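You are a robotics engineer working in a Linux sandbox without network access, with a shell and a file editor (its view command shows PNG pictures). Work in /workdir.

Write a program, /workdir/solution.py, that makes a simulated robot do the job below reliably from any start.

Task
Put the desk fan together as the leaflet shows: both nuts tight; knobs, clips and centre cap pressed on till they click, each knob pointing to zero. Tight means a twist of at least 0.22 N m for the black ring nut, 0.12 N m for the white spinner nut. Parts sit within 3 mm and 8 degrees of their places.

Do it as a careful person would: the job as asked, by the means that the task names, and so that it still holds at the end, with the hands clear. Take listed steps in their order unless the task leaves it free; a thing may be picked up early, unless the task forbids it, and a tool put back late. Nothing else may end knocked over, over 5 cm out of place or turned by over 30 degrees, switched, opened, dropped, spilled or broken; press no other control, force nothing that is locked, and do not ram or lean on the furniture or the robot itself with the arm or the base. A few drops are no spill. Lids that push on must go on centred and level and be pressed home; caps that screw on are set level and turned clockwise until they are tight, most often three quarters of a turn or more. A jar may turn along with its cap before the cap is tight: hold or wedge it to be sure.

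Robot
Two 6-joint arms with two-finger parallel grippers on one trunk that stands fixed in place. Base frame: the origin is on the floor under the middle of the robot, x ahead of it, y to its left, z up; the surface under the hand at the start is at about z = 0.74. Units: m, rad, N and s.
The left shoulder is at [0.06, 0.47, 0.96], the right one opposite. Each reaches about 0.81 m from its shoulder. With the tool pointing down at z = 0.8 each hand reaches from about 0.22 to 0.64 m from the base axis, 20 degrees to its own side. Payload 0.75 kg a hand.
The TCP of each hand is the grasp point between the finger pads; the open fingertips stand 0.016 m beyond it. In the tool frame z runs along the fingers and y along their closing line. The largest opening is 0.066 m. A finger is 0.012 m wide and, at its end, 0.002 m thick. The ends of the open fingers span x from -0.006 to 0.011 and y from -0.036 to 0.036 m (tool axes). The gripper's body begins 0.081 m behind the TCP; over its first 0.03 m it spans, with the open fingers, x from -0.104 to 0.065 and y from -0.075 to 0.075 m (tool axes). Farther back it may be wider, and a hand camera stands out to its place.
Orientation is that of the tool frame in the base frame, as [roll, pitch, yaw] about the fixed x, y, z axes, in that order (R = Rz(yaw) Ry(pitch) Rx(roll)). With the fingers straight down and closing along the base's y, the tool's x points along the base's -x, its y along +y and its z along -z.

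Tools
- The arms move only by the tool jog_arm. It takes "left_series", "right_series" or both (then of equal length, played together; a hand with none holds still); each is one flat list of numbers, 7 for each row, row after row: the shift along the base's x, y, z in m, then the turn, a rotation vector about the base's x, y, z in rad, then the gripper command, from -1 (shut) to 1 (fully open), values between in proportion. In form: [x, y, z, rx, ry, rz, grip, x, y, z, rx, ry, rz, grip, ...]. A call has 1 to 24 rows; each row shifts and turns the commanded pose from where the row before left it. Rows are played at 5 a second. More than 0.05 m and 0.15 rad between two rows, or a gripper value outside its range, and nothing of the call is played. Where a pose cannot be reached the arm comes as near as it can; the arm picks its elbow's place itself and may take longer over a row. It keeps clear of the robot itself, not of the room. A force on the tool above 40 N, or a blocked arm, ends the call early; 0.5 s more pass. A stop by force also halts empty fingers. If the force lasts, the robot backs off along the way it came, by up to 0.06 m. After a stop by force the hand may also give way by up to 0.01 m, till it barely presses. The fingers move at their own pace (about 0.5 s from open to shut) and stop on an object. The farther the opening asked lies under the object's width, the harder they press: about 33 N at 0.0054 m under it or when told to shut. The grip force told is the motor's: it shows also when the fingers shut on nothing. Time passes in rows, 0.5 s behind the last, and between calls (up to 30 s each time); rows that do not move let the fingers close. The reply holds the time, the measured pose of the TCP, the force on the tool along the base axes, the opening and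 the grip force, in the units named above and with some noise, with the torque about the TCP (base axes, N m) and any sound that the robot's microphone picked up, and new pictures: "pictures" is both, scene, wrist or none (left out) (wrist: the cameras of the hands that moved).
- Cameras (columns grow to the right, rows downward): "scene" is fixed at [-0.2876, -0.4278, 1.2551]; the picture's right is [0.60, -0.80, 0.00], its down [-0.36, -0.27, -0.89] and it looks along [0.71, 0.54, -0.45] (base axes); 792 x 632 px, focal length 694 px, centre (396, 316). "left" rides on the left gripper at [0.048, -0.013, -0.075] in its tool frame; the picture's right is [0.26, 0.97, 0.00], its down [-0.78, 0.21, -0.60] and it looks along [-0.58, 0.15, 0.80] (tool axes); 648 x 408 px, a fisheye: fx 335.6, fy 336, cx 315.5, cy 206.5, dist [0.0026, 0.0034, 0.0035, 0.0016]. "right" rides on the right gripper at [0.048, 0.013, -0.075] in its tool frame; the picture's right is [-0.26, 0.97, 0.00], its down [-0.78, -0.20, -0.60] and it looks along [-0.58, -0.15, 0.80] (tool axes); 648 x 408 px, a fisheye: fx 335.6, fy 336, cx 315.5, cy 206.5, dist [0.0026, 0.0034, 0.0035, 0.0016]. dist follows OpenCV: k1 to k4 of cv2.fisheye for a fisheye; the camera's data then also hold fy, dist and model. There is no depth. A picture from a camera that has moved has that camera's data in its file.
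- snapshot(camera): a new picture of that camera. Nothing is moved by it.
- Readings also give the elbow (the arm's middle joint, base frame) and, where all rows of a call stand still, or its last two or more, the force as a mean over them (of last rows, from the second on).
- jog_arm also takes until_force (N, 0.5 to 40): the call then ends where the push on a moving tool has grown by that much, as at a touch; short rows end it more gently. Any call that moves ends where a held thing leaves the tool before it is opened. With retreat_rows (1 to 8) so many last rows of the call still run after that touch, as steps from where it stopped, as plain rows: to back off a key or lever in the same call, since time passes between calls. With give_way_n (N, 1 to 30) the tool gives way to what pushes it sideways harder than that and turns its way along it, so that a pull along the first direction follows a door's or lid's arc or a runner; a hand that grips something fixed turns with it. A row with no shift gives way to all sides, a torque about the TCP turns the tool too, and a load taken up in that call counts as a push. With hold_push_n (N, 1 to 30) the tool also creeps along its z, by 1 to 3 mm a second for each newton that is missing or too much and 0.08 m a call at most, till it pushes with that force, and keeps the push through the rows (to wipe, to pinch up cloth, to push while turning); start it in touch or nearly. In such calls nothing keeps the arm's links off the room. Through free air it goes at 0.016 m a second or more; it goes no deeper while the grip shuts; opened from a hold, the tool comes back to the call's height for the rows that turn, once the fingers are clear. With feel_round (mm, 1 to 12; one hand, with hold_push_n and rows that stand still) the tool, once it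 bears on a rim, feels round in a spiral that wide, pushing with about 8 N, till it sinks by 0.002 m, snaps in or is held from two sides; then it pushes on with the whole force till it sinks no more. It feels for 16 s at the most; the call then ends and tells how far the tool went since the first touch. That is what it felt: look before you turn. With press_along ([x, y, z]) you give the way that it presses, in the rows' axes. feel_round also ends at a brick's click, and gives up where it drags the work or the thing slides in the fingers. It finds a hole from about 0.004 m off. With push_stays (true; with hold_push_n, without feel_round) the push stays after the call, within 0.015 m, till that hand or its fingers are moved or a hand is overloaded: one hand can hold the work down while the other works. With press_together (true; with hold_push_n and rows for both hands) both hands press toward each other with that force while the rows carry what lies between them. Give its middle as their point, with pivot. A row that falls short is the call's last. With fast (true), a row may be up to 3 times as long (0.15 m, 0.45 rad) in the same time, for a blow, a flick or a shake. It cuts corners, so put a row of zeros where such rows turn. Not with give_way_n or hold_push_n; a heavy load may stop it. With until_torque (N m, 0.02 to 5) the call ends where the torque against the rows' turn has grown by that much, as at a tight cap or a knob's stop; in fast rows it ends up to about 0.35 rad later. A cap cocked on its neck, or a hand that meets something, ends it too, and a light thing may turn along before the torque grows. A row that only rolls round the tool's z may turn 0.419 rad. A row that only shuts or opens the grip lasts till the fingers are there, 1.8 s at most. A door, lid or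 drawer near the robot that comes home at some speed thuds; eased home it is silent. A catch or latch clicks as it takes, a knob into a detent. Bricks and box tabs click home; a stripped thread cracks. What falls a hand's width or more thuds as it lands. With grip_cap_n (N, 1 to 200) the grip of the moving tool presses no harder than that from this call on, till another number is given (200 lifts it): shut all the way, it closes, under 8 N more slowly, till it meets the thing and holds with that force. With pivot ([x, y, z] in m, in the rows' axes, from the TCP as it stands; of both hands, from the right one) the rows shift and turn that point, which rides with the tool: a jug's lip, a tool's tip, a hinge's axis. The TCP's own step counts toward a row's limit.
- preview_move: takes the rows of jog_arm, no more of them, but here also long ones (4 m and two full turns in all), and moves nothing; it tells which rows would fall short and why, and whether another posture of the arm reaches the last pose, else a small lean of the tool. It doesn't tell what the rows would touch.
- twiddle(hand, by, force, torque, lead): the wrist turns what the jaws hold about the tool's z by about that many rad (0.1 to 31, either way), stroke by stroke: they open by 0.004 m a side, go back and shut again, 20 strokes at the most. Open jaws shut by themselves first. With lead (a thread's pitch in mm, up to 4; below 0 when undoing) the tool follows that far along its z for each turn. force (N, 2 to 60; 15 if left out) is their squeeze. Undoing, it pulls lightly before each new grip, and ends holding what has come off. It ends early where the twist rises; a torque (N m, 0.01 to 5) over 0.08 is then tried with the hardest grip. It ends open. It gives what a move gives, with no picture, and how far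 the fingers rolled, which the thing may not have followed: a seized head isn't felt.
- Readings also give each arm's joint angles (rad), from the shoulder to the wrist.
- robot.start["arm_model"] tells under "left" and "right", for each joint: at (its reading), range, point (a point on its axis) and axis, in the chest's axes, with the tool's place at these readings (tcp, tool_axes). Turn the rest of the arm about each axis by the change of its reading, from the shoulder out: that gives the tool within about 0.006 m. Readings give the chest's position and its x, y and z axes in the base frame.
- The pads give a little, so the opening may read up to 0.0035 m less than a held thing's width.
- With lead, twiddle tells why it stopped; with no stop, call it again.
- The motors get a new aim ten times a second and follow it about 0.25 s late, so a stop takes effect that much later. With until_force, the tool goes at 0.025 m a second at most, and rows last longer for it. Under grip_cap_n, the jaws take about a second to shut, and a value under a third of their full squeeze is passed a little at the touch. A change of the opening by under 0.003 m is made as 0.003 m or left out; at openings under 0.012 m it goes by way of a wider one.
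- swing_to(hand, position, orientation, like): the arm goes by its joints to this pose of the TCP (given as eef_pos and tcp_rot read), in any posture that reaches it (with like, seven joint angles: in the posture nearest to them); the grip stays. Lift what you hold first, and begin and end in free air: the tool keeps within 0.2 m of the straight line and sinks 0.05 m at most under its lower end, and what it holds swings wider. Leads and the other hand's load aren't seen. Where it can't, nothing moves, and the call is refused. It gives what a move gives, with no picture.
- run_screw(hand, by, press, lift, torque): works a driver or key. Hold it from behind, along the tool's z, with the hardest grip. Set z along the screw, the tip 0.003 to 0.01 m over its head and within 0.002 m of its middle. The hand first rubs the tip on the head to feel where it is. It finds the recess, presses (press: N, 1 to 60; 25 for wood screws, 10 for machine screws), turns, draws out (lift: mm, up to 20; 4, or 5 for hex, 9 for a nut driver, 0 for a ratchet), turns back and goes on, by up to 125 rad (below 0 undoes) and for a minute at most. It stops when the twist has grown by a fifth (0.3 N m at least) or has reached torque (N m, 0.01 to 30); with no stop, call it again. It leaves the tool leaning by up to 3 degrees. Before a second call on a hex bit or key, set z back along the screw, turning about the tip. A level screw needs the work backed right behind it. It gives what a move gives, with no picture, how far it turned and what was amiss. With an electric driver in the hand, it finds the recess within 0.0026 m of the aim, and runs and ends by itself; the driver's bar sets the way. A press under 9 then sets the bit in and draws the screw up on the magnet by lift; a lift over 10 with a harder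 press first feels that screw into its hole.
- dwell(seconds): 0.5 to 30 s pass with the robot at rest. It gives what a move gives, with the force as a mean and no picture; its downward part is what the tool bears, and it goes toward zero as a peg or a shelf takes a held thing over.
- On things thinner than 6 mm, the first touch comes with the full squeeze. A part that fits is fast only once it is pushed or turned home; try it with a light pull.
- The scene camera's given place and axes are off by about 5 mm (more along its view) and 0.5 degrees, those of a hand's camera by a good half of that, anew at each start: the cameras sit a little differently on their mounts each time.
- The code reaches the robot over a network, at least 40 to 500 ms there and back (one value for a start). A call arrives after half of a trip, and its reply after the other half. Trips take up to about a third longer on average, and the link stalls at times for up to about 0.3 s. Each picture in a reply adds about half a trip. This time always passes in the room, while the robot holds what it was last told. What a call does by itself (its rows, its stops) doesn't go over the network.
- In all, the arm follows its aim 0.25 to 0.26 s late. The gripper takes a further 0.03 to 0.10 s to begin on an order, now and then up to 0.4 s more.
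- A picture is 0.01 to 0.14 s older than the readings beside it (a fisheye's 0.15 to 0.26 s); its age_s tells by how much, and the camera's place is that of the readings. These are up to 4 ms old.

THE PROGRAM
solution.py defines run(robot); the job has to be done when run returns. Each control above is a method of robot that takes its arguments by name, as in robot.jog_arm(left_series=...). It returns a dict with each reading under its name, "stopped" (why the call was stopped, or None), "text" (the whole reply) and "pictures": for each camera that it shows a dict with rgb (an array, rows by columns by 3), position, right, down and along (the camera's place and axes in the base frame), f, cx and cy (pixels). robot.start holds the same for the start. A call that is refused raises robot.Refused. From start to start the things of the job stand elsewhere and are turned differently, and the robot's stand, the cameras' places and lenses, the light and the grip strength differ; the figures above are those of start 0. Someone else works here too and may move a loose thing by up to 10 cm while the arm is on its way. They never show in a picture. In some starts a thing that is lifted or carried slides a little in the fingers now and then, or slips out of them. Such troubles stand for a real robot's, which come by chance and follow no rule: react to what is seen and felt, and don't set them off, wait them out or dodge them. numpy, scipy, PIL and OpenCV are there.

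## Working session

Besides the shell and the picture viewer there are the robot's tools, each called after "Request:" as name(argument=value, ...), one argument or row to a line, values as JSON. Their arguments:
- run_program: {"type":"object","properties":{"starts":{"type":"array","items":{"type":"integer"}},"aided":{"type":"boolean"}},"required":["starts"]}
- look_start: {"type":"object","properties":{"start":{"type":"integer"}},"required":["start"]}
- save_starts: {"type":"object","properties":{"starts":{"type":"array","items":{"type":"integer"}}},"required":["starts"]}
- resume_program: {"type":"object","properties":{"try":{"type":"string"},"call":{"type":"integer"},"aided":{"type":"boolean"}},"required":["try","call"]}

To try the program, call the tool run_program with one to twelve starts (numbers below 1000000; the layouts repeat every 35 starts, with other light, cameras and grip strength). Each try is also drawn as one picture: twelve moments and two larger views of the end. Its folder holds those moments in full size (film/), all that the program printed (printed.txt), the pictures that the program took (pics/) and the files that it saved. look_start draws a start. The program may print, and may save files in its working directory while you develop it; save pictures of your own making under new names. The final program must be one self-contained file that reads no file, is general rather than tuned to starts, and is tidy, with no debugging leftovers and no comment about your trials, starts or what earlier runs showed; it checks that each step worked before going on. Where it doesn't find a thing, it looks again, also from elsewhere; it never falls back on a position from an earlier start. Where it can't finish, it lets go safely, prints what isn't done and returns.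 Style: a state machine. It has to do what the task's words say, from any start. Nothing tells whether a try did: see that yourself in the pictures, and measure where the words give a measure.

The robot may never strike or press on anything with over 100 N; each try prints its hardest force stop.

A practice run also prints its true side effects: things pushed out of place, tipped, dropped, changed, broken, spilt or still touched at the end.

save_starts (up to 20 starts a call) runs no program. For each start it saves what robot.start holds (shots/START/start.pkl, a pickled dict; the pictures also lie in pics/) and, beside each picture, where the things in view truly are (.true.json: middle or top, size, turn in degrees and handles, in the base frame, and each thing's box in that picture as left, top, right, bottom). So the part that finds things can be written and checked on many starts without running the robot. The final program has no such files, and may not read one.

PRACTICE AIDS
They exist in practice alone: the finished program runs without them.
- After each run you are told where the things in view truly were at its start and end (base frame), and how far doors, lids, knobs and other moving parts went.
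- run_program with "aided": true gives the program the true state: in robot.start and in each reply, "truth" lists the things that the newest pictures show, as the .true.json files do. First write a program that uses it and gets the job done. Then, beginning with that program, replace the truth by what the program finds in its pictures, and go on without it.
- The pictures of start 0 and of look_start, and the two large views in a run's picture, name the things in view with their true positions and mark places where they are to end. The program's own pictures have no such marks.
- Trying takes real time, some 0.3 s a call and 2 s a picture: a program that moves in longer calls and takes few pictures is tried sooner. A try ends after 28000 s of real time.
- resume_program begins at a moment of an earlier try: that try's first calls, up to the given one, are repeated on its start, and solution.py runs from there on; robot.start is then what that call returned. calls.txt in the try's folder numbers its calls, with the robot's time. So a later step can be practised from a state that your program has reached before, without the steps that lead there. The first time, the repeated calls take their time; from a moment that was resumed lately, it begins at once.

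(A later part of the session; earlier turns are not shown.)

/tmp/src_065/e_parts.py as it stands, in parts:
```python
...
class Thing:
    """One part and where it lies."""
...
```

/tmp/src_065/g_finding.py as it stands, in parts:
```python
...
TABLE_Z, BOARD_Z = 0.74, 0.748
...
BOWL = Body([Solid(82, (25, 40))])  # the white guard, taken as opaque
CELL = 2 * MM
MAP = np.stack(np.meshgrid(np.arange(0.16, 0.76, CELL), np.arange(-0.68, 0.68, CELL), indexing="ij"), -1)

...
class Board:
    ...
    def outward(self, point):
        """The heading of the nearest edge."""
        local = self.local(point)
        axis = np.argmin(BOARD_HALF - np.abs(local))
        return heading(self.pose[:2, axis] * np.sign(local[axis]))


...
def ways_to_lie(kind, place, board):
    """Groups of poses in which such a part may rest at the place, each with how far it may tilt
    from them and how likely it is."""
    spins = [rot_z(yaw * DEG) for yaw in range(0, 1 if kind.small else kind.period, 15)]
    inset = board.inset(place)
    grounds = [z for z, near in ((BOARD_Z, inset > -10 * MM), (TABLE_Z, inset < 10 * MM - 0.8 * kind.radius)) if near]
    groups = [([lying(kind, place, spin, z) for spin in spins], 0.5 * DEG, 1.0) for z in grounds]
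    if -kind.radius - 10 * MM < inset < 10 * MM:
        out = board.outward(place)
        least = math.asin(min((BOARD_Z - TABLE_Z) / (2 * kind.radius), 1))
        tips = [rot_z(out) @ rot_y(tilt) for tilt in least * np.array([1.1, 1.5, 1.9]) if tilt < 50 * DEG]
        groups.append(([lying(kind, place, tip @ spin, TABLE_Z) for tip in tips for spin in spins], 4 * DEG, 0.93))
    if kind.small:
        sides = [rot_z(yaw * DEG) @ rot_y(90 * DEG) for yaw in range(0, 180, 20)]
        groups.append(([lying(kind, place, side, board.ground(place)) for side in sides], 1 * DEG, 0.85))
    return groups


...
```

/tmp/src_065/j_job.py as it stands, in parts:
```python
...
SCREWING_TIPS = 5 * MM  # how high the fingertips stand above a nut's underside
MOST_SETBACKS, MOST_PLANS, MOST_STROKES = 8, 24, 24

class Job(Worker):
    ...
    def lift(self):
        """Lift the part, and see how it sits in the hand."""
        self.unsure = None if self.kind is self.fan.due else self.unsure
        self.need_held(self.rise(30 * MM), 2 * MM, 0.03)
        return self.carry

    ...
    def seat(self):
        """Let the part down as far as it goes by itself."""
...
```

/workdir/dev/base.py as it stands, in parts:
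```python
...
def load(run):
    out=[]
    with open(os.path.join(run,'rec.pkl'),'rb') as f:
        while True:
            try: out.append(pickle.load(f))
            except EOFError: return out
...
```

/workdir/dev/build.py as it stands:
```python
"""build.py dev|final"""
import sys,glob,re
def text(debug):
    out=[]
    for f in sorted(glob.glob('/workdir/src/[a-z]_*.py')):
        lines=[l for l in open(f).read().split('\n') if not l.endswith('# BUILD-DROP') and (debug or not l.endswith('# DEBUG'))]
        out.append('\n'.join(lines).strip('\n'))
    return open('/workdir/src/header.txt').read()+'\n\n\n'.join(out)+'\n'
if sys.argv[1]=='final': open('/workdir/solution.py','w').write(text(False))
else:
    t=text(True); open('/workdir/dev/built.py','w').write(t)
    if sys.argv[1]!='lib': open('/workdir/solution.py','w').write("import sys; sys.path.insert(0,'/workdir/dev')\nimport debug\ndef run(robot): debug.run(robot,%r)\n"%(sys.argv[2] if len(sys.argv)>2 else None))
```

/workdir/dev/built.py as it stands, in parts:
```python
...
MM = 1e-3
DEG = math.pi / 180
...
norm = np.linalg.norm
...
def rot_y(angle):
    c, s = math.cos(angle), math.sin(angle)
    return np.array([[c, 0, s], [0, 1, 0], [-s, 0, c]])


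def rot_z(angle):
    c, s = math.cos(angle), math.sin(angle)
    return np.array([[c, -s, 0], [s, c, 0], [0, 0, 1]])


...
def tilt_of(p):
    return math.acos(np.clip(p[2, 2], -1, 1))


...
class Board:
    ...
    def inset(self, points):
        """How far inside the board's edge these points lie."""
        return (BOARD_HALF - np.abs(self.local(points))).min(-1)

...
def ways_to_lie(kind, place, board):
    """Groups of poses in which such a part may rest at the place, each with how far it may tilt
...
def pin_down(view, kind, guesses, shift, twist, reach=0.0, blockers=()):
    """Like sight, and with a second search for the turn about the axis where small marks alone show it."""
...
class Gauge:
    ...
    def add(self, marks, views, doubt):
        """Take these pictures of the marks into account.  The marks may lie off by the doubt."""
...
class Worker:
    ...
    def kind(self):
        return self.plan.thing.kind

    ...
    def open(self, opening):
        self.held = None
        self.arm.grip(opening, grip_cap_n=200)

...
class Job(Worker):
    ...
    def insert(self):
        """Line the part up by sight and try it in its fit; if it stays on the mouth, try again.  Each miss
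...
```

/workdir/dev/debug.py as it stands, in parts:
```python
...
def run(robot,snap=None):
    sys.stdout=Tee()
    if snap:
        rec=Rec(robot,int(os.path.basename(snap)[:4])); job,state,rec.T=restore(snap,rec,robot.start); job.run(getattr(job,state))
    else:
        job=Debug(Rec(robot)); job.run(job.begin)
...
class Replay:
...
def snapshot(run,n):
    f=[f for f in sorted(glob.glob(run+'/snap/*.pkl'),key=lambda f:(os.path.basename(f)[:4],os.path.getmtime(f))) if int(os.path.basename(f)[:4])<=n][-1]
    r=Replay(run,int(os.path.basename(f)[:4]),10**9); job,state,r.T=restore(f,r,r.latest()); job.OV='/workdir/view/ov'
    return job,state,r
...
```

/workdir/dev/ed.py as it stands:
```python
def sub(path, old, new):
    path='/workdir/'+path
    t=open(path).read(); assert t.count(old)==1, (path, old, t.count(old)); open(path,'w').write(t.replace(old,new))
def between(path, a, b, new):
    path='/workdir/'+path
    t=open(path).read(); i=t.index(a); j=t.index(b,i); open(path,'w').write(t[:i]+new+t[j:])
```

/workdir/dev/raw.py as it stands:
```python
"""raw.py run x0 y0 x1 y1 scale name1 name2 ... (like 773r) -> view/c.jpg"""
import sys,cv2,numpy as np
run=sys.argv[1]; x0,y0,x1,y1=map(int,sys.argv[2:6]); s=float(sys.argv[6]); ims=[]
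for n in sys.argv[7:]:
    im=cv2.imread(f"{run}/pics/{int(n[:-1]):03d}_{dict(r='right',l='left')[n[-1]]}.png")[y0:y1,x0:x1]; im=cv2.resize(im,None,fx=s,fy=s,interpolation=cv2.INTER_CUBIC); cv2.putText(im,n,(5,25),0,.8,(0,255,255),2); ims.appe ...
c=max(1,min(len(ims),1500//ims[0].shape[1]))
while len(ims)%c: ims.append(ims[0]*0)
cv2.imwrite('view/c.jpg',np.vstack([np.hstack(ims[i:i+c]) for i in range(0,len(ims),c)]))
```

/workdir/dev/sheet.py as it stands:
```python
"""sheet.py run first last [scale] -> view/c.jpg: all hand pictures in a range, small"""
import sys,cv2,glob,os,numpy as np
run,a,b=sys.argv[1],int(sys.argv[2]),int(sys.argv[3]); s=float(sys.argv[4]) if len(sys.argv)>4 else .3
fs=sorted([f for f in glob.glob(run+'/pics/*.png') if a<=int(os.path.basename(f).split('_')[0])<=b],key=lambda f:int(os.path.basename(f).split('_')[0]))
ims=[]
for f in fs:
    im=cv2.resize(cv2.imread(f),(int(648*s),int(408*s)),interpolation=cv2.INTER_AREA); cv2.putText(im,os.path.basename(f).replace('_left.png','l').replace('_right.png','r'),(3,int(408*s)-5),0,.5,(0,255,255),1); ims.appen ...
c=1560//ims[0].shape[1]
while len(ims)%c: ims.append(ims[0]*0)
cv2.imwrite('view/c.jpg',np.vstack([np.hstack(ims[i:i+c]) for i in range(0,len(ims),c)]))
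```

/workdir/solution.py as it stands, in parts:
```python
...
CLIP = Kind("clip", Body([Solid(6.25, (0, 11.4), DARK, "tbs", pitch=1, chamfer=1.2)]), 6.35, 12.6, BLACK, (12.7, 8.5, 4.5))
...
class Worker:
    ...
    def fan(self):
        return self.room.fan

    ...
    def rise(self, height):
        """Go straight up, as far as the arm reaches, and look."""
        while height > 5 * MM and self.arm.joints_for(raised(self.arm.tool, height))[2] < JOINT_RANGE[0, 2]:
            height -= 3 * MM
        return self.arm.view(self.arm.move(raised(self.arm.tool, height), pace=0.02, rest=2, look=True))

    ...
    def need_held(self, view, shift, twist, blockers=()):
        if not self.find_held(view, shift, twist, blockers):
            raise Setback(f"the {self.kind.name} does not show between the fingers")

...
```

```bash
cd /workdir; ls shots | wc -l; python - <<'E'
import json,glob,collections
seen=set(); C=collections.defaultdict(list)
for d in sorted(glob.glob('shots/*'),key=lambda d:int(d.split('/')[1])):
    n=int(d.split('/')[1])%35
    if n in seen: continue
    seen.add(n); got={}
    for f in glob.glob(d+'/pics/*.true.json'):
        T=json.load(open(f)); T=T if isinstance(T,list) else T.get('things',T)
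        for t in T: got[(t['name'],tuple(t.get('centre',())))]=t
    for (name,c),t in got.items():
        if t.get('tilt',0)>3 and name not in('leaflet',): C[name].append(t['tilt'])
print(len(seen))
for k,v in C.items(): print(k,sorted(v))
E
cat > dev/t_ways.py <<'E'
import sys; sys.path.insert(0,'/workdir/dev')
import debug,built; from debug import *
old=built.examine
def ex(views, kind, place, board, reach, blockers=()):
    for guesses, tilt, odds in ways_to_lie(kind, place, board):
        fits = [pin_down(view, kind, guesses, (reach, reach, 1 * MM), (tilt, tilt, 10 * DEG), reach, blockers) for view in views]
        best = max(fits, key=lambda fit: fit.support)
        apart = np.mean([min(norm(Thing(kind, fit.pose).middle - Thing(kind, best.pose).middle), 8 * MM) for fit in fits])
        print('      way',round(tilt_of(guesses[0])/DEG),[round(f.support,2) for f in fits],round(apart/MM,1),round(np.mean([fit.support for fit in fits]) * odds - apart / (25 * MM),2),'inset',round(board.inset(Thing(kind,best.pose).middle)/MM,1))
    return old(views,kind,place,board,reach,blockers)
built.examine=ex
job,state,r=debug.snapshot(sys.argv[1],int(sys.argv[2])); r.until=int(sys.argv[3])
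try: job.run(getattr(job,state))
except debug.Replay.End as e: print(e)
E
python dev/t_ways.py runs/067_start235 61 65 | cut -c1-170;  python dev/t_ways.py runs/067_start235 133 138 | cut -c1-170; sed -n 60,148p src/e_parts.py
```

```text
35
35
black speed knob [24, 29, 29, 31, 33, 34, 35]
white spinner nut [28, 30, 32, 36]
small orange propeller [11]
purple plug [90, 90, 90]
black ring nut [15, 15, 16, 16, 16, 17, 17, 17, 18, 19, 20, 21]
red timer knob [24, 25, 26]
centre cap [20, 20, 22, 25]
rim clip [90, 180]
hub spacer [90]
[61] == approach t=196 cpu=0
      way 0 [0.38] 0.0 0.38 inset -14.4
      way 90 [0.95] 0.0 0.8 inset -14.6
[62]   loose sup 0.95/62 d [ 2.9  0.1 -1.1  0.   0.   5.3] at [272.3 -73.5 745. ] yaw 180 tilt 90 TRUE [268. -71. 746.] yaw -89.0 tilt 90
      way 0 [0.46, 0.46] 1.1 0.41 inset -16.0
      way 43 [0.9, 0.75] 0.0 0.76 inset -15.2
      way 90 [0.95, 0.71] 0.6 0.68 inset -14.6
[63]   loose sup 0.72/62 d [-2.7  0.5 -1.   0.5 45.6 -5.8] at [269.5 -73.1 744. ] yaw 175 tilt 44 TRUE [268. -71. 746.] yaw -89.0 tilt 90
[63] == choose t=208 cpu=1
   PLAN clip right at [265.2 -72.5] lean -0 cost 0.7 FERRY [ 376. -272.]
[63] == approach t=208 cpu=2
      way 0 [0.46, 0.52, 0.49] 2.1 0.41 inset -13.6
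      way 43 [0.9, 0.75, 0.74] 0.4 0.72 inset -15.3
      way 90 [0.95, 0.79, 0.84] 1.6 0.67 inset -14.6
[65]   loose sup 0.43/62 d [-1.5 -0.6 -0.1 -0.3  0.1 -8.9] at [268.  -73.7 743.9] yaw 166 tilt 44 TRUE [268. -71. 746.] yaw -89.0 tilt 90
Setback in step 'approach': the clip is not where it was
[65] == recover t=217 cpu=2
end
[99] == survey t=382 cpu=0
[122]   gauge [47, 38] [-1.8 -0.   0.3  3.3 -1.5 -1.9] [-0.2  0.2  0.4 -1.6  2.  -0.1] F=[-0.2 -0.9  3.4] gap=66.1 
      way 0 [0.94, 0.92, 0.84] 1.7 0.83 inset 82.9
      way 0 [0.71, 0.66, 0.58] 2.1 0.57 inset -9.2
      way 0 [0.76, 0.71, 0.59] 1.2 0.64 inset -9.4
      way 13 [0.92, 0.89, 0.91] 0.8 0.81 inset -9.1
      way 90 [0.46, 0.72, 0.57] 2.6 0.39 inset -9.2
      way 0 [0.84, 0.82, 0.77] 1.6 0.74 inset 50.2
      way 90 [0.62, 0.44, 0.48] 5.3 0.22 inset 38.9
      way 0 [0.94, 0.88, 0.84] 1.0 0.85 inset 5.1
      way 20 [0.9, 0.85, 0.89] 2.1 0.73 inset 5.2
      way 90 [0.43, 0.73, 0.85] 1.9 0.49 inset 4.4
      way 0 [0.85, 0.88, 0.9] 1.3 0.83 inset 134.3
      way 90 [0.59, 0.68, 0.43] 1.6 0.41 inset 135.2
      way 0 [0.63, 0.73, 0.73] 1.1 0.65 inset 62.6
      way 90 [0.57, 0.69, 0.72] 3.6 0.42 inset 63.3
      way 0 [0.28, 0.28, 0.29] 4.2 0.11 inset 21.0
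      way 90 [0.37, 0.34, 0.37] 5.3 0.09 inset 21.8
      way 0 [0.17, 0.14, 0.23] 5.3 -0.03 inset -24.5
      way 21 [0.25, 0.18, 0.24] 5.1 0.0 inset -16.4
      way 90 [0.21, 0.23, 0.31] 5.1 0.01 inset -19.8
      way 0 [0.51, 0.34, 0.86] 5.3 0.36 inset 80.6
      way 90 [0.54, 0.46, 0.44] 3.7 0.26 inset 83.2
      way 0 [0.26, 0.25, 0.24] 3.8 0.1 inset -24.1
      way 90 [0.36, 0.3, 0.38] 3.3 0.16 inset -29.6
      way 0 [0.15, 0.13, 0.23] 4.4 -0.0 inset -24.0
      way 90 [0.21, 0.26, 0.34] 4.9 0.04 inset -27.5
      way 0 [0.23, 0.27, 0.21] 4.7 0.04 inset -15.0
      way 90 [0.36, 0.31, 0.27] 5.3 0.05 inset -27.0
      way 0 [0.19, 0.21, 0.18] 2.3 0.1 inset -21.9
      way 90 [0.29, 0.3, 0.26] 5.3 0.03 inset -23.7
      way 0 [0.29, 0.28, 0.26] 4.0 0.12 inset -24.5
      way 90 [0.4, 0.41, 0.31] 2.2 0.23 inset -29.9
      way 0 [0.33, 0.34, 0.31] 4.9 0.13 inset -49.7
      way 90 [0.46, 0.48, 0.54] 1.9 0.34 inset -49.6
      way 0 [0.31, 0.26] 1.3 0.23 inset -22.9
      way 90 [0.4, 0.39] 4.0 0.18 inset -27.4
      way 0 [0.15, 0.26, 0.24] 4.5 0.04 inset -11.0
      way 21 [0.27, 0.22, 0.31] 3.6 0.1 inset -6.3
      way 90 [0.28, 0.28, 0.27] 1.5 0.17 inset -11.3
      way 0 [0.91, 0.91, 0.89] 0.7 0.88 inset 11.1
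      way 90 [0.59, 0.65, 0.62] 1.4 0.47 inset 15.5
      way 0 [0.97, 0.95, 0.87] 2.0 0.85 inset 143.6
      way 90 [0.92, 0.96, 0.91] 2.4 0.7 inset 146.9
      way 0 [0.97, 0.94, 0.87] 1.3 0.87 inset 72.2
      way 90 [0.81, 0.89, 0.69] 1.3 0.63 inset 73.5
      way 0 [0.96, 0.91, 0.89] 1.3 0.87 inset 5.6
      way 43 [0.56, 0.68, 0.68] 3.6 0.45 inset 6.2
      way 90 [0.91, 0.95, 0.95] 1.3 0.75 inset 4.8
      way 0 [0.46, 0.53, 0.52] 3.4 0.36 inset -144.9
      way 90 [0.69, 0.66, 0.68] 2.7 0.47 inset -144.1
      way 0 [0.42, 0.34, 0.39] 5.3 0.17 inset -66.5
      way 90 [0.46, 0.31, 0.61] 4.5 0.21 inset -49.9
      way 0 [0.37, 0.27, 0.25] 2.5 0.2 inset -25.5
      way 90 [0.49, 0.26, 0.29] 2.8 0.18 inset -24.8
   stand [553.   10.7] 165 things whi(555,223) tea(562,-214) pro(366,263) rin(598,441)/17 cen(329,-178) spe(527,428) tim(433,-211) spi(346,354) spa(623,371) cli(423,-129)
[134] == choose t=553 cpu=68
   PLAN clip right at [265.2 -72.5] lean -0 cost 0.8 FERRY [ 400. -296.]
[134] == approach t=553 cpu=68
      way 0 [0.52, 0.49, 0.47] 2.8 0.38 inset -13.6
      way 43 [0.75, 0.74, 0.74] 0.9 0.65 inset -15.2
      way 90 [0.79, 0.84, 0.86] 1.3 0.65 inset -17.9
[135]   loose sup 0.86/62 d [ -0.9   2.2   1.6  -1.4 -46.4   3.7] at [268.7 -70.9 745.6] yaw 177 tilt 91 TRUE [268. -71. 746.] yaw -89.0 tilt 90
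[135] == choose t=578 cpu=69
   PLAN clip right at [262.4 -70.6] lean -10 cost 0.8 FERRY [ 405.5 -292.9]
[135] == approach t=578 cpu=71
      way 0 [0.48, 0.47, 0.48] 1.4 0.43 inset -17.5
      way 90 [0.84, 0.86, 0.93] 2.8 0.63 inset -14.7
[137]   loose sup 0.94/62 d [ 3.6 -3.1 -0.9 -0.   0.7  2. ] at [272.2 -74.  744.7] yaw 179 tilt 90 TRUE [268. -71. 746.] yaw -89.0 tilt 90
      way 0 [0.47, 0.48, 0.46] 2.2 0.38 inset -15.0
      way 43 [0.74, 0.9, 0.73] 0.8 0.7 inset -15.3
      way 90 [0.86, 0.93, 0.69] 2.0 0.62 inset -14.7
[138]   loose sup 0.71/62 d [-2.5  1.3 -0.6  0.3 45.6 -4.8] at [269.7 -72.7 744.2] yaw 176 tilt 44 TRUE [268. -71. 746.] yaw -89.0 tilt 90
[138] == choose t=592 cpu=72
   PLAN clip right at [265.4 -72.2] lean -0 cost 1.2 FERRY [ 400. -296.]
[138] == approach t=592 cpu=73
end
    return Body([Solid(13.1, (0, 13.7), look, "tbs", pitch=1.5),
                 Solid((1.2, 5.1, 0.1), (15.9, 16), LIGHT, "t", placed(0, 5.9), pitch=0.8, solid=False)])


def lid_body(radius, height, *marks):
    return Body([Solid(radius, (0, height), ANY, "t", pitch=1.5),
                 Solid(radius, (0, height - 1), ANY, "bs", pitch=1.5), *marks])


def blades():
    """Plates that stand in for the faces of the propeller's blades."""
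    return [Solid((24, 34, 22), (-1, 1), shows="", at=round_about(angle) @ placed(39.5, 0, 9.7, turn_between(UP, unit((0, -0.19, 1)))))
            for angle in (0, 120, 240)]


def hoops(*rings):
    """Thin rings, as (radius, height) pairs, that stand in for a guard's wires."""
    return [Solid(radius, (z - 1, z), hole=radius - 1) for radius, z in rings]


class Kind:
    """A sort of part.  Sizes are given in millimetres.
    tint: the mixes of log colours in which it stands out from what lies round it
    period: the turn in degrees after which it looks the same, 0 if it is round
    hold: the width between the pads, the height of their middle, and of the fingertips
    bulk: solids that take up room and hide what is behind them, but whose edges are not looked for"""

    def __init__(self, name, body, radius, height, tint, hold, period=0, bulk=()):
        self.name, self.body, self.tint, self.period = name, body, np.atleast_2d(np.asarray(tint, np.float32)), period
        self.radius, self.height = radius * MM, height * MM
        self.small = radius < 30
        self.width, self.hold_z, self.tips_z = np.array(hold) * MM
        solids = [solid for solid in body.solids if solid.solid] + list(bulk)
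        self.skin = np.concatenate([solid.skin(5 * MM) for solid in solids]
                                   + [solid.rows[0] for solid in body.solids if isinstance(solid, Wire)])
        self.hull, self.cover = Hull(self.skin), Body(solids)
        self.opening = min(self.width + 14 * MM, FULL_GAP)
        self.release = min(self.width + 10 * MM, FULL_GAP)
        self.hover = max(35 * MM, self.height - self.tips_z + 15 * MM)


BLACK, WHITE, BRIGHT = (-0.4, -0.4, -0.4), (0, 0.6, 2.4), 3 * np.eye(3, dtype=np.float32)
STAND = Kind("stand", stand_body(), 104, 144, BRIGHT, (53.8, 82, 73), 360)
SPEED_KNOB = Kind("speed knob", knob_body(DARK), 13.1, 16, BLACK, (26.2, 10, 5), 360)
TIMER_KNOB = Kind("timer knob", knob_body(WARM), 13.1, 16, (1, -1, 0), (26.2, 10, 5), 360)
WHITE_GUARD = Kind("white guard", white_guard_body(), 92, 49, BRIGHT, (4.2, 33, 29.8), 90,
                   hoops((50, 5), (62, 10), (71, 20)))
RING_NUT = Kind("ring nut", Body([Solid(20.1, (0, 9.8), DARK, "tbsh", hole=11.1, pitch=1.5)]),
                20.1, 10, BLACK, (39.5, 5.5, 2))
SPACER = Kind("spacer", Body([Solid(8.05, (0, 8.3), WARM, "tcbsh", hole=3.0, pitch=1)]),
              8.05, 8.3, (-0.3, 1.5, -1.2), (16.1, 5, 2.2))
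PROPELLER = Kind("propeller", propeller_body(), 63, 20, [(1, -1, 0), (0.5, 0, -0.5)], (30.2, 17.5, 14.5), 120, blades())
SPINNER_NUT = Kind("spinner nut", lid_body(12.1, 13.5), 12.1, 14.5, WHITE, (24.2, 8, 4))
TEAL_GUARD = Kind("teal guard", teal_guard_body(), 92, 44, (-2, 1, 1), (19.6, 39, 35.3), 90,
                  hoops((76, 14), (70, 22), (60, 28), (45, 32), (33, 33)))
CLIP = Kind("clip", Body([Solid(6.25, (0, 11.4), DARK, "tbs", pitch=1, chamfer=1.2)]), 6.35, 12.6, BLACK, (12.7, 8.5, 4.5))
CAP = Kind("centre cap", lid_body(19.1, 12.7, Solid(13.95, (13.9, 14), DARK, "t", pitch=2, solid=False),
                                  Solid(12.15, (13.9, 14), LIGHT, "t", pitch=2, solid=False)),
           19.1, 14, WHITE, (38.2, 8, 4))
# The log colours of the small parts against grey: lightness, redness and blueness.
COLOURS = {**dict.fromkeys((SPEED_KNOB, RING_NUT, CLIP), (-0.95, 0.06, -0.04)), **dict.fromkeys((SPINNER_NUT, CAP), (0.35, 0, -0.03)),
           TIMER_KNOB: (-0.65, 0.85, -0.13), SPACER: (0, 0.14, -0.75)}
KNOBS, NUTS, GUARDS = (SPEED_KNOB, TIMER_KNOB), (RING_NUT, SPINNER_NUT), (WHITE_GUARD, TEAL_GUARD)


class Thing:
    """One part and where it lies."""

    def __init__(self, kind, where):
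        self.kind, self.pose, self.views = kind, where, []

    @property
    def middle(self):
        return apply(self.pose, UP * self.kind.height / 2)

    @property
    def upright(self):
        return tilt_of(self.pose) < 7 * DEG

    @property
    def skin(self):
        return apply(self.pose, self.kind.skin)

    def covers(self, place):
        """Whether the place lies within its outline or right at it, seen from above."""
        if self.kind is STAND:
            return bool(np.all(np.abs(apply(inverse(self.pose), [*place[:2], 0])[:2] / MM - (0, -22)) < (62, 72)))
        radius = {PROPELLER: 20 * MM, WHITE_GUARD: 70 * MM, TEAL_GUARD: 76 * MM}.get(self.kind, self.kind.radius + 4 * MM)
        return norm(self.middle[:2] - place[:2]) < radius
```

```bash
cd /workdir; python - <<'E'
import sys; sys.path.insert(0,'dev')
from ed import *
sub('src/g_finding.py','''    if -kind.radius - 10 * MM < inset < 10 * MM:
        out = board.outward(place)
        least = math.asin(min((BOARD_Z - TABLE_Z) / (2 * kind.radius), 1))
        tips = [rot_z(out) @ rot_y(tilt) for tilt in least * np.array([1.1, 1.5, 1.9]) if tilt < 50 * DEG]
''','''    tilts = math.asin((BOARD_Z - TABLE_Z) / (2 * kind.radius)) * np.array([1.1, 1.5, 1.9])
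    tips = [rot_z(board.outward(place)) @ rot_y(tilt) for tilt in tilts if tilt < STEEPEST_LEAN]
    if tips and -kind.radius - 10 * MM < inset < 10 * MM:
''')
sub('src/g_finding.py','''CELL = 2 * MM
''','''STEEPEST_LEAN = 40 * DEG  # of a part that rests on the board's edge; a steeper one topples
CELL = 2 * MM
''')
sub('src/j_job.py','MOST_SETBACKS, MOST_PLANS, MOST_STROKES = 8, 24, 24','MOST_SETBACKS, MOST_PLANS, MOST_STROKES = 11, 45, 24')
E
python dev/build.py lib; python dev/t_ways.py runs/067_start235 61 65 | cut -c1-170; ls runs/066_start227/pics | grep png | sed 's/_left.png/l/;s/_right.png/r/' | sort -n | tr '\n' ' '; python dev/sheet.py runs/066_start227 560 800 .25
```

```text
[61] == approach t=196 cpu=0
      way 0 [0.38] 0.0 0.38 inset -14.4
      way 90 [0.95] 0.0 0.8 inset -14.6
[62]   loose sup 0.95/62 d [ 2.9  0.1 -1.1  0.   0.   5.3] at [272.3 -73.5 745. ] yaw 180 tilt 90 TRUE [268. -71. 746.] yaw -89.0 tilt 90
      way 0 [0.46, 0.46] 1.1 0.41 inset -16.0
      way 90 [0.95, 0.71] 0.6 0.68 inset -14.6
[63]   loose sup 0.80/62 d [-0.8  0.8  1.6 -0.   0.3 -0.2] at [271.5 -72.7 746.5] yaw 179 tilt 90 TRUE [268. -71. 746.] yaw -89.0 tilt 90
[63] == take t=208 cpu=1
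diverged at 65: jog_arm vs jog_arm
000_scene.png 000l 000r 003l 005l 006l 007l 009l 010l 013r 014r 015r 017r 018r 019r 021r 023r 024r 026r 029l 030l 032l 033l 037r 038r 045r 052r 053r 055r 062r 069r 070r 072r 100r 101r 102r 123r 125l 126l 128l 129l 130l 131l 134r 135r 136r 137r 138r 140r 141r 143r 144r 145r 146r 147r 148r 153l 154l 155l 157l 158l 159l 160l 161l 163l 179l 185l 186l 187l 193l 195l 198l 207l 215l 219r 220r 230r 233r 235r 238r 239r 242r 247r 255r 267r 269l 271l 272l 283l 284l 288l 298l 299l 301l 313l 314l 315l 329l 332l 333l 334l 344l 346l 351l 361l 362l 364l 367l 374l 383l 393l 408l 419l 429l 442l 457l 467l 469l 470l 477l 478l 481l 487l 493l 494l 495l 496l 504l 506l 511l 518l 522l 523l 524l 530l 532l 534l 544l 551l 558l 559l 562l 563l 564l 565l 566l 567l 568l 570r 571r 572r 574r 575r 576r 577r 578r 579r 580r 584l 585l 586l 587l 590l 593l 601l 611l 626l 642l 658l 673l 686l 707l 709r 710r 711r 722r 723r 734r 740r 744r 745r 747r 759r 760r 762r 766r 772r 773r 774r 780r 782r 784r 787r 796r 808r 809r 810r 819r 825r 829l 840l 841l 843l 855l 861l 864r 865r 872r 878r 880r 881r 886r 888r 891r 898r 899r 902r 908r 909r 912r 921r 922r 923r 927r 930r 937r 941l 942l 943l 944l 945l 946l 948r 949r 950r 951r 952r 953r 954r 955r 956r 957r 961l 962l 963l 964l 965l 969r 971r 972r 973r 974r 979r 982r 989r 992l 993l 994l 995l 996l 997l 1000r 1001r 1002r 1003r 1004r 1005r 1006r 1007r 1008r 1009r 1013l 1014l 1015l 1016l 1017l 1020r 1023l 1024l 1034l 1041l 1042l 1043l 1053l 1054l 1057l 1066l 1067l 1070l 1074l 1079l 1082r 1083r 1092r 1099r 1100r 1101r 1102r 1116r 1118r 1121r 1124r 1131r 
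```

View /workdir/view/c.jpg

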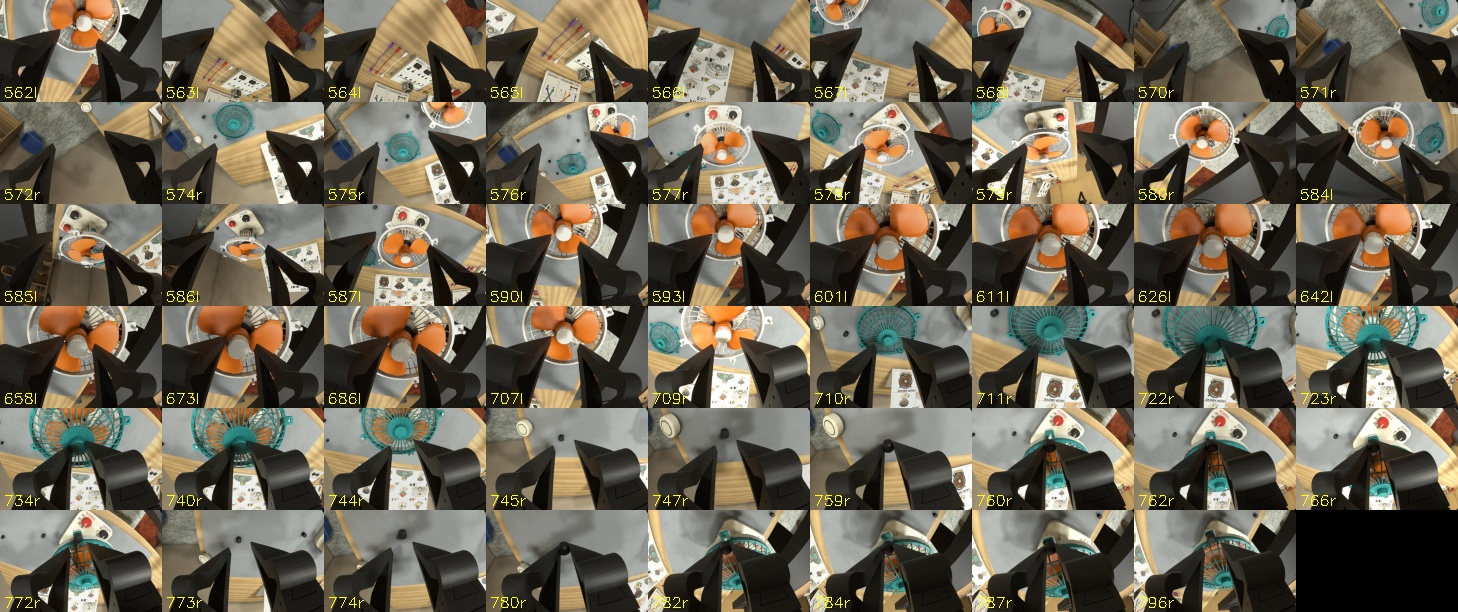

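```bash
cd /workdir; python dev/raw.py runs/066_start227 180 0 480 220 1 534l 544l 551l 558l 559l 562l 908r 909r 912r 921r 922r 923r 927r 930r 937r 972r 973r 974r 979r 982r 989r
```

```text
(no output)
```

View /workdir/view/c.jpg

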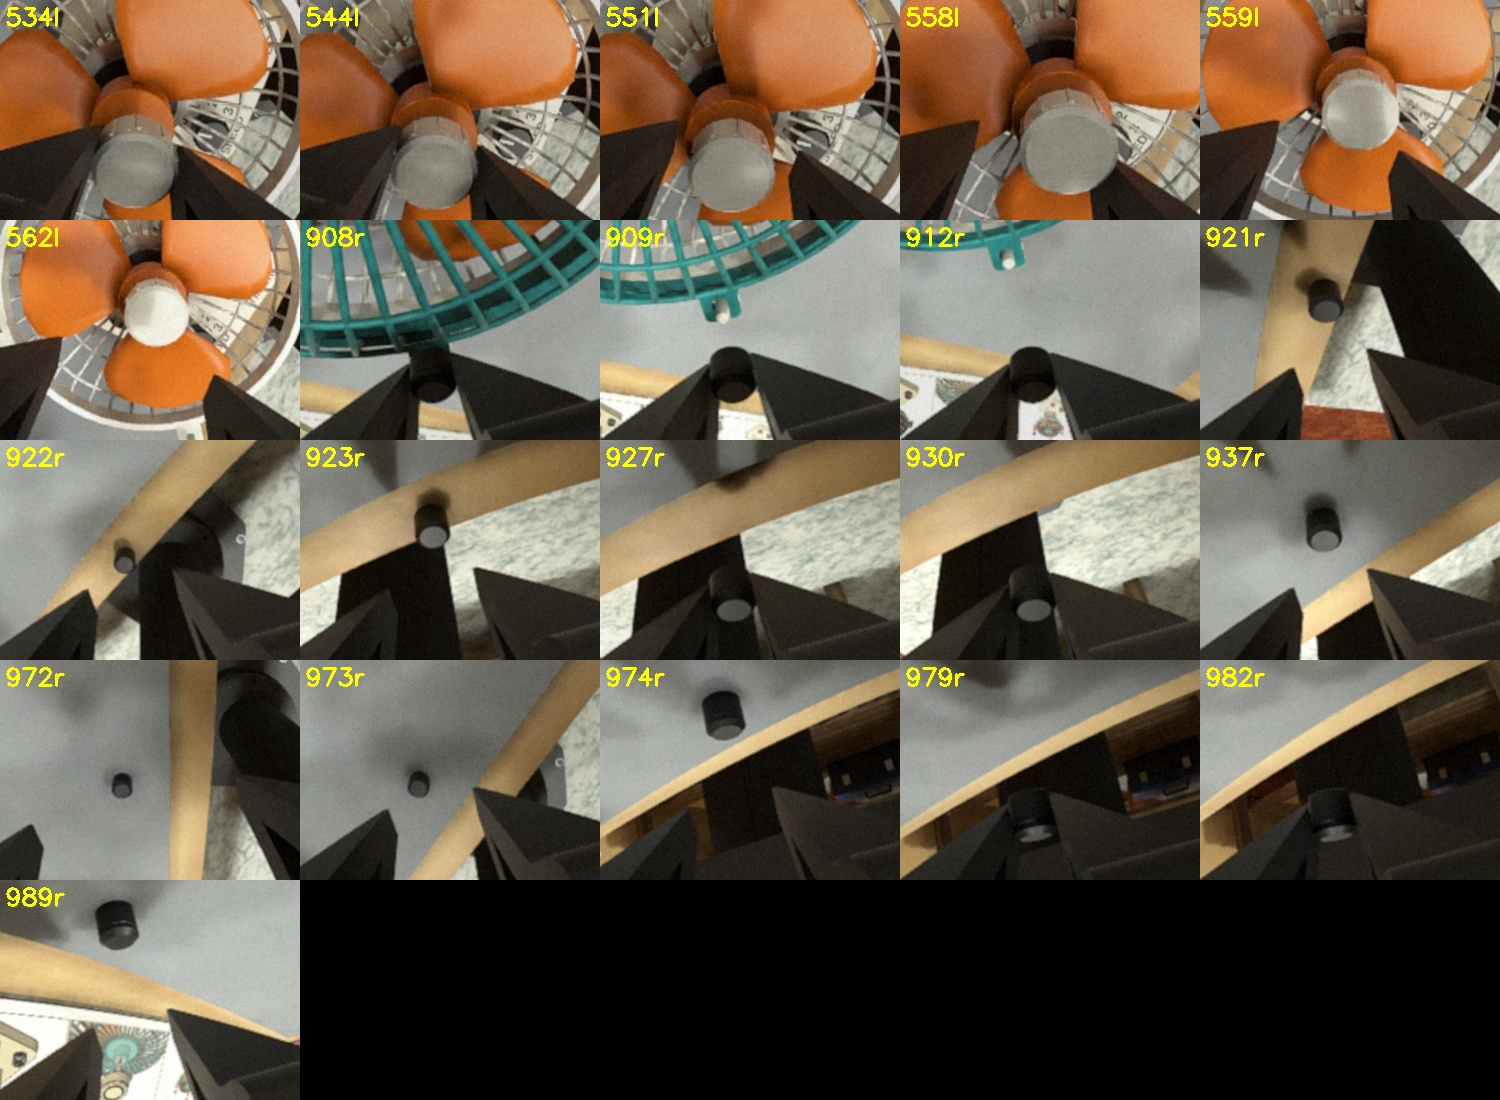

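```bash
cd /workdir; ls runs/066_start234/pics | grep png | sed 's/_left.png/l/;s/_right.png/r/' | sort -n | tr '\n' ' '; python dev/sheet.py runs/066_start234 0 45 .3
```

```text
000_scene.png 000l 000r 004l 005l 006l 008l 009l 010l 013r 014r 016r 017r 019r 020r 021r 023r 024r 026r 029l 030l 032l 033l 035l 038r 039r 044r 052r 053r 055r 060r 067r 069l 071l 097l 099l 100l 101l 103l 104l 105l 108r 109r 110r 111r 113r 114r 119l 120l 121l 123l 124l 125l 127r 129r 130r 131r 132r 133r 135r 136r 137r 139r 140r 141r 142r 147l 148l 149l 150l 151l 153l 154l 158r 159r 164r 171r 173r 174r 181r 183r 185r 188r 189r 192r 195r 204r 205r 206r 210r 211r 215r 220r 227r 240r 242l 243l 244l 259l 260l 264l 268l 269l 272l 279l 283l 284l 286l 297l 299l 303l 309l 310l 312l 318l 319l 322l 326l 334l 344l 359l 368l 377l 392l 402l 417l 438l 439l 440l 450l 452l 455l 459l 463l 464l 466l 467l 476l 478l 480l 488l 492l 493l 494l 500l 506l 507l 508l 516l 518l 521l 526l 533l 541l 553l 565l 574l 584l 593l 607l 624l 626r 627r 628r 638r 639r 643r 647r 648r 652r 655r 660r 662l 663l 677l 678l 680l 683l 684l 686l 694l 706l 708r 709r 715r 716r 719r 725r 732r 733r 734r 739r 741r 744r 751r 753l 754l 755l 756l 757l 758l 760r 761r 762r 763r 764r 765r 767r 768r 769r 770r 774l 775l 776l 777l 780r 781r 785r 786r 790r 793r 794r 796r 800r 806r 807r 808r 813r 819r 821l 830l 831l 833l 838l 844l 846r 847r 848r 853r 854r 856r 862r 870r 
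```

View /workdir/view/c.jpg

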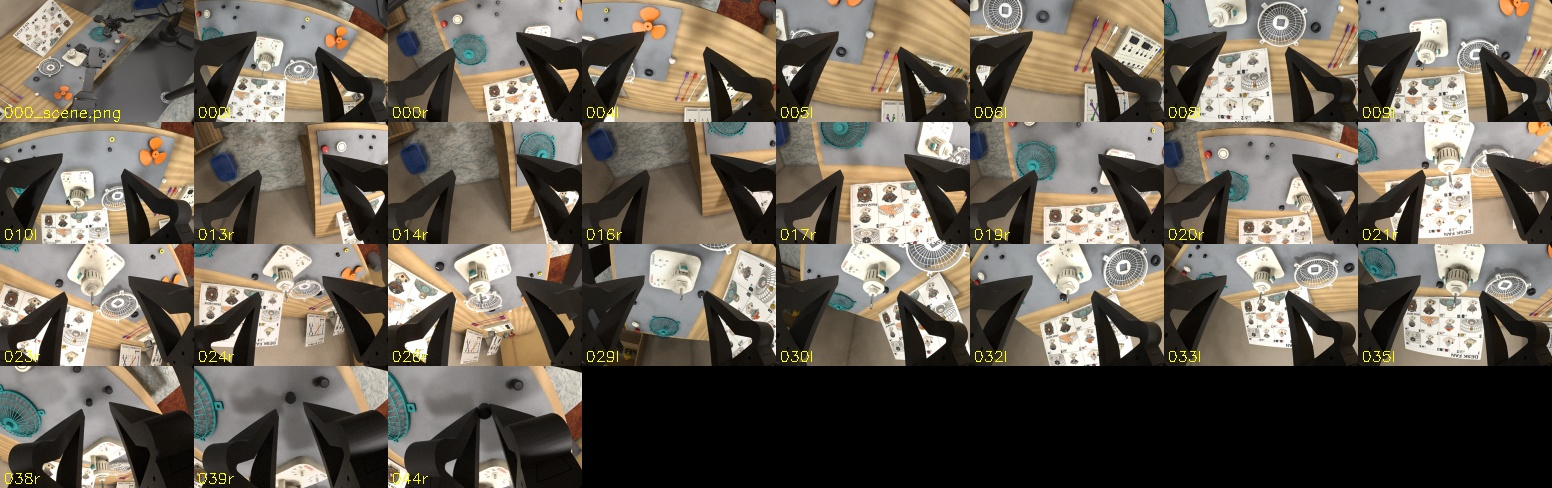

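```bash
cd /workdir; python dev/raw.py runs/066_start234 0 0 648 408 .57 103l 104l 105l 111r 113r 114r 739r 741r 744r 751r 786r 793r
```

```text
(no output)
```

View /workdir/view/c.jpg

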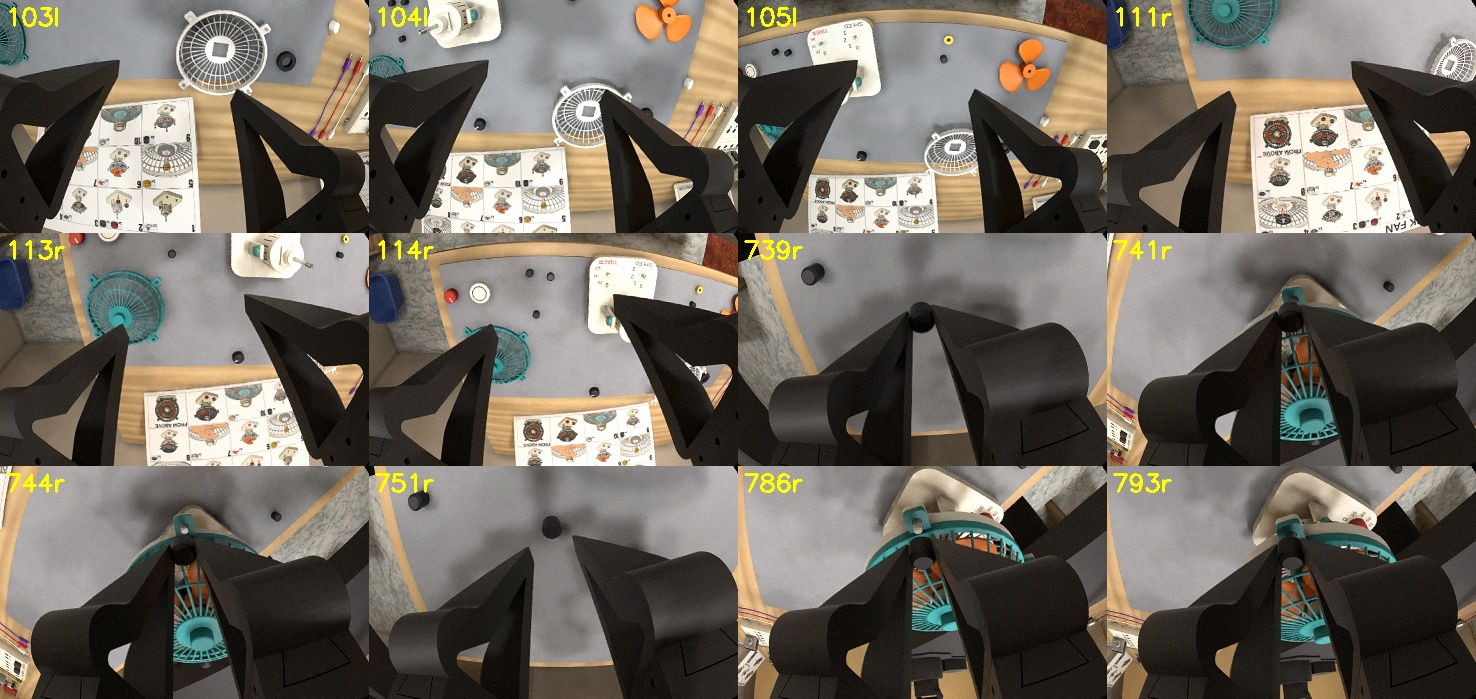

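```bash
cd /workdir; python - <<'E'
import sys; sys.path.insert(0,'dev')
from ed import *
sub('src/j_job.py','''        """Lift the part, and see how it sits in the hand."""
        self.unsure = None if self.kind is self.fan.due else self.unsure
        self.need_held(self.rise(30 * MM), 2 * MM, 0.03)
''','''        """Lift the part, and see how it sits in the hand.  A clip may not show against the robot's black
        trunk; the fingers tell that it is held, and it is looked at again over its seat."""
        self.unsure = None if self.kind is self.fan.due else self.unsure
        (self.find_held if self.kind is CLIP else self.need_held)(self.rise(30 * MM), 2 * MM, 0.03)
''')
E
python dev/build.py final; diff solution.py dev/final_065.py; cp solution.py dev/final_068.py; rm -rf /tmp/src_068; cp -r src /tmp/src_068; python -c "import runpy; print(runpy.run_path('solution.py')['run'])"
```

```text
1001d1000
< STEEPEST_LEAN = 40 * DEG  # of a part that rests on the board's edge; a steeper one topples
1129,1131c1128,1131
<     tilts = math.asin((BOARD_Z - TABLE_Z) / (2 * kind.radius)) * np.array([1.1, 1.5, 1.9])
<     tips = [rot_z(board.outward(place)) @ rot_y(tilt) for tilt in tilts if tilt < STEEPEST_LEAN]
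<     if tips and -kind.radius - 10 * MM < inset < 10 * MM:
---
>     if -kind.radius - 10 * MM < inset < 10 * MM:
>         out = board.outward(place)
>         least = math.asin(min((BOARD_Z - TABLE_Z) / (2 * kind.radius), 1))
>         tips = [rot_z(out) @ rot_y(tilt) for tilt in least * np.array([1.1, 1.5, 1.9]) if tilt < 50 * DEG]
2116c2116
< MOST_SETBACKS, MOST_PLANS, MOST_STROKES = 11, 45, 24
---
> MOST_SETBACKS, MOST_PLANS, MOST_STROKES = 8, 24, 24
2269,2270c2269
<         """Lift the part, and see how it sits in the hand.  A clip may not show against the robot's black
<         trunk; the fingers tell that it is held, and it is looked at again over its seat."""
---
>         """Lift the part, and see how it sits in the hand."""
2272c2271
<         (self.find_held if self.kind is CLIP else self.need_held)(self.rise(30 * MM), 2 * MM, 0.03)
---
>         self.need_held(self.rise(30 * MM), 2 * MM, 0.03)
<function run at 0x7f51093d1620>
```

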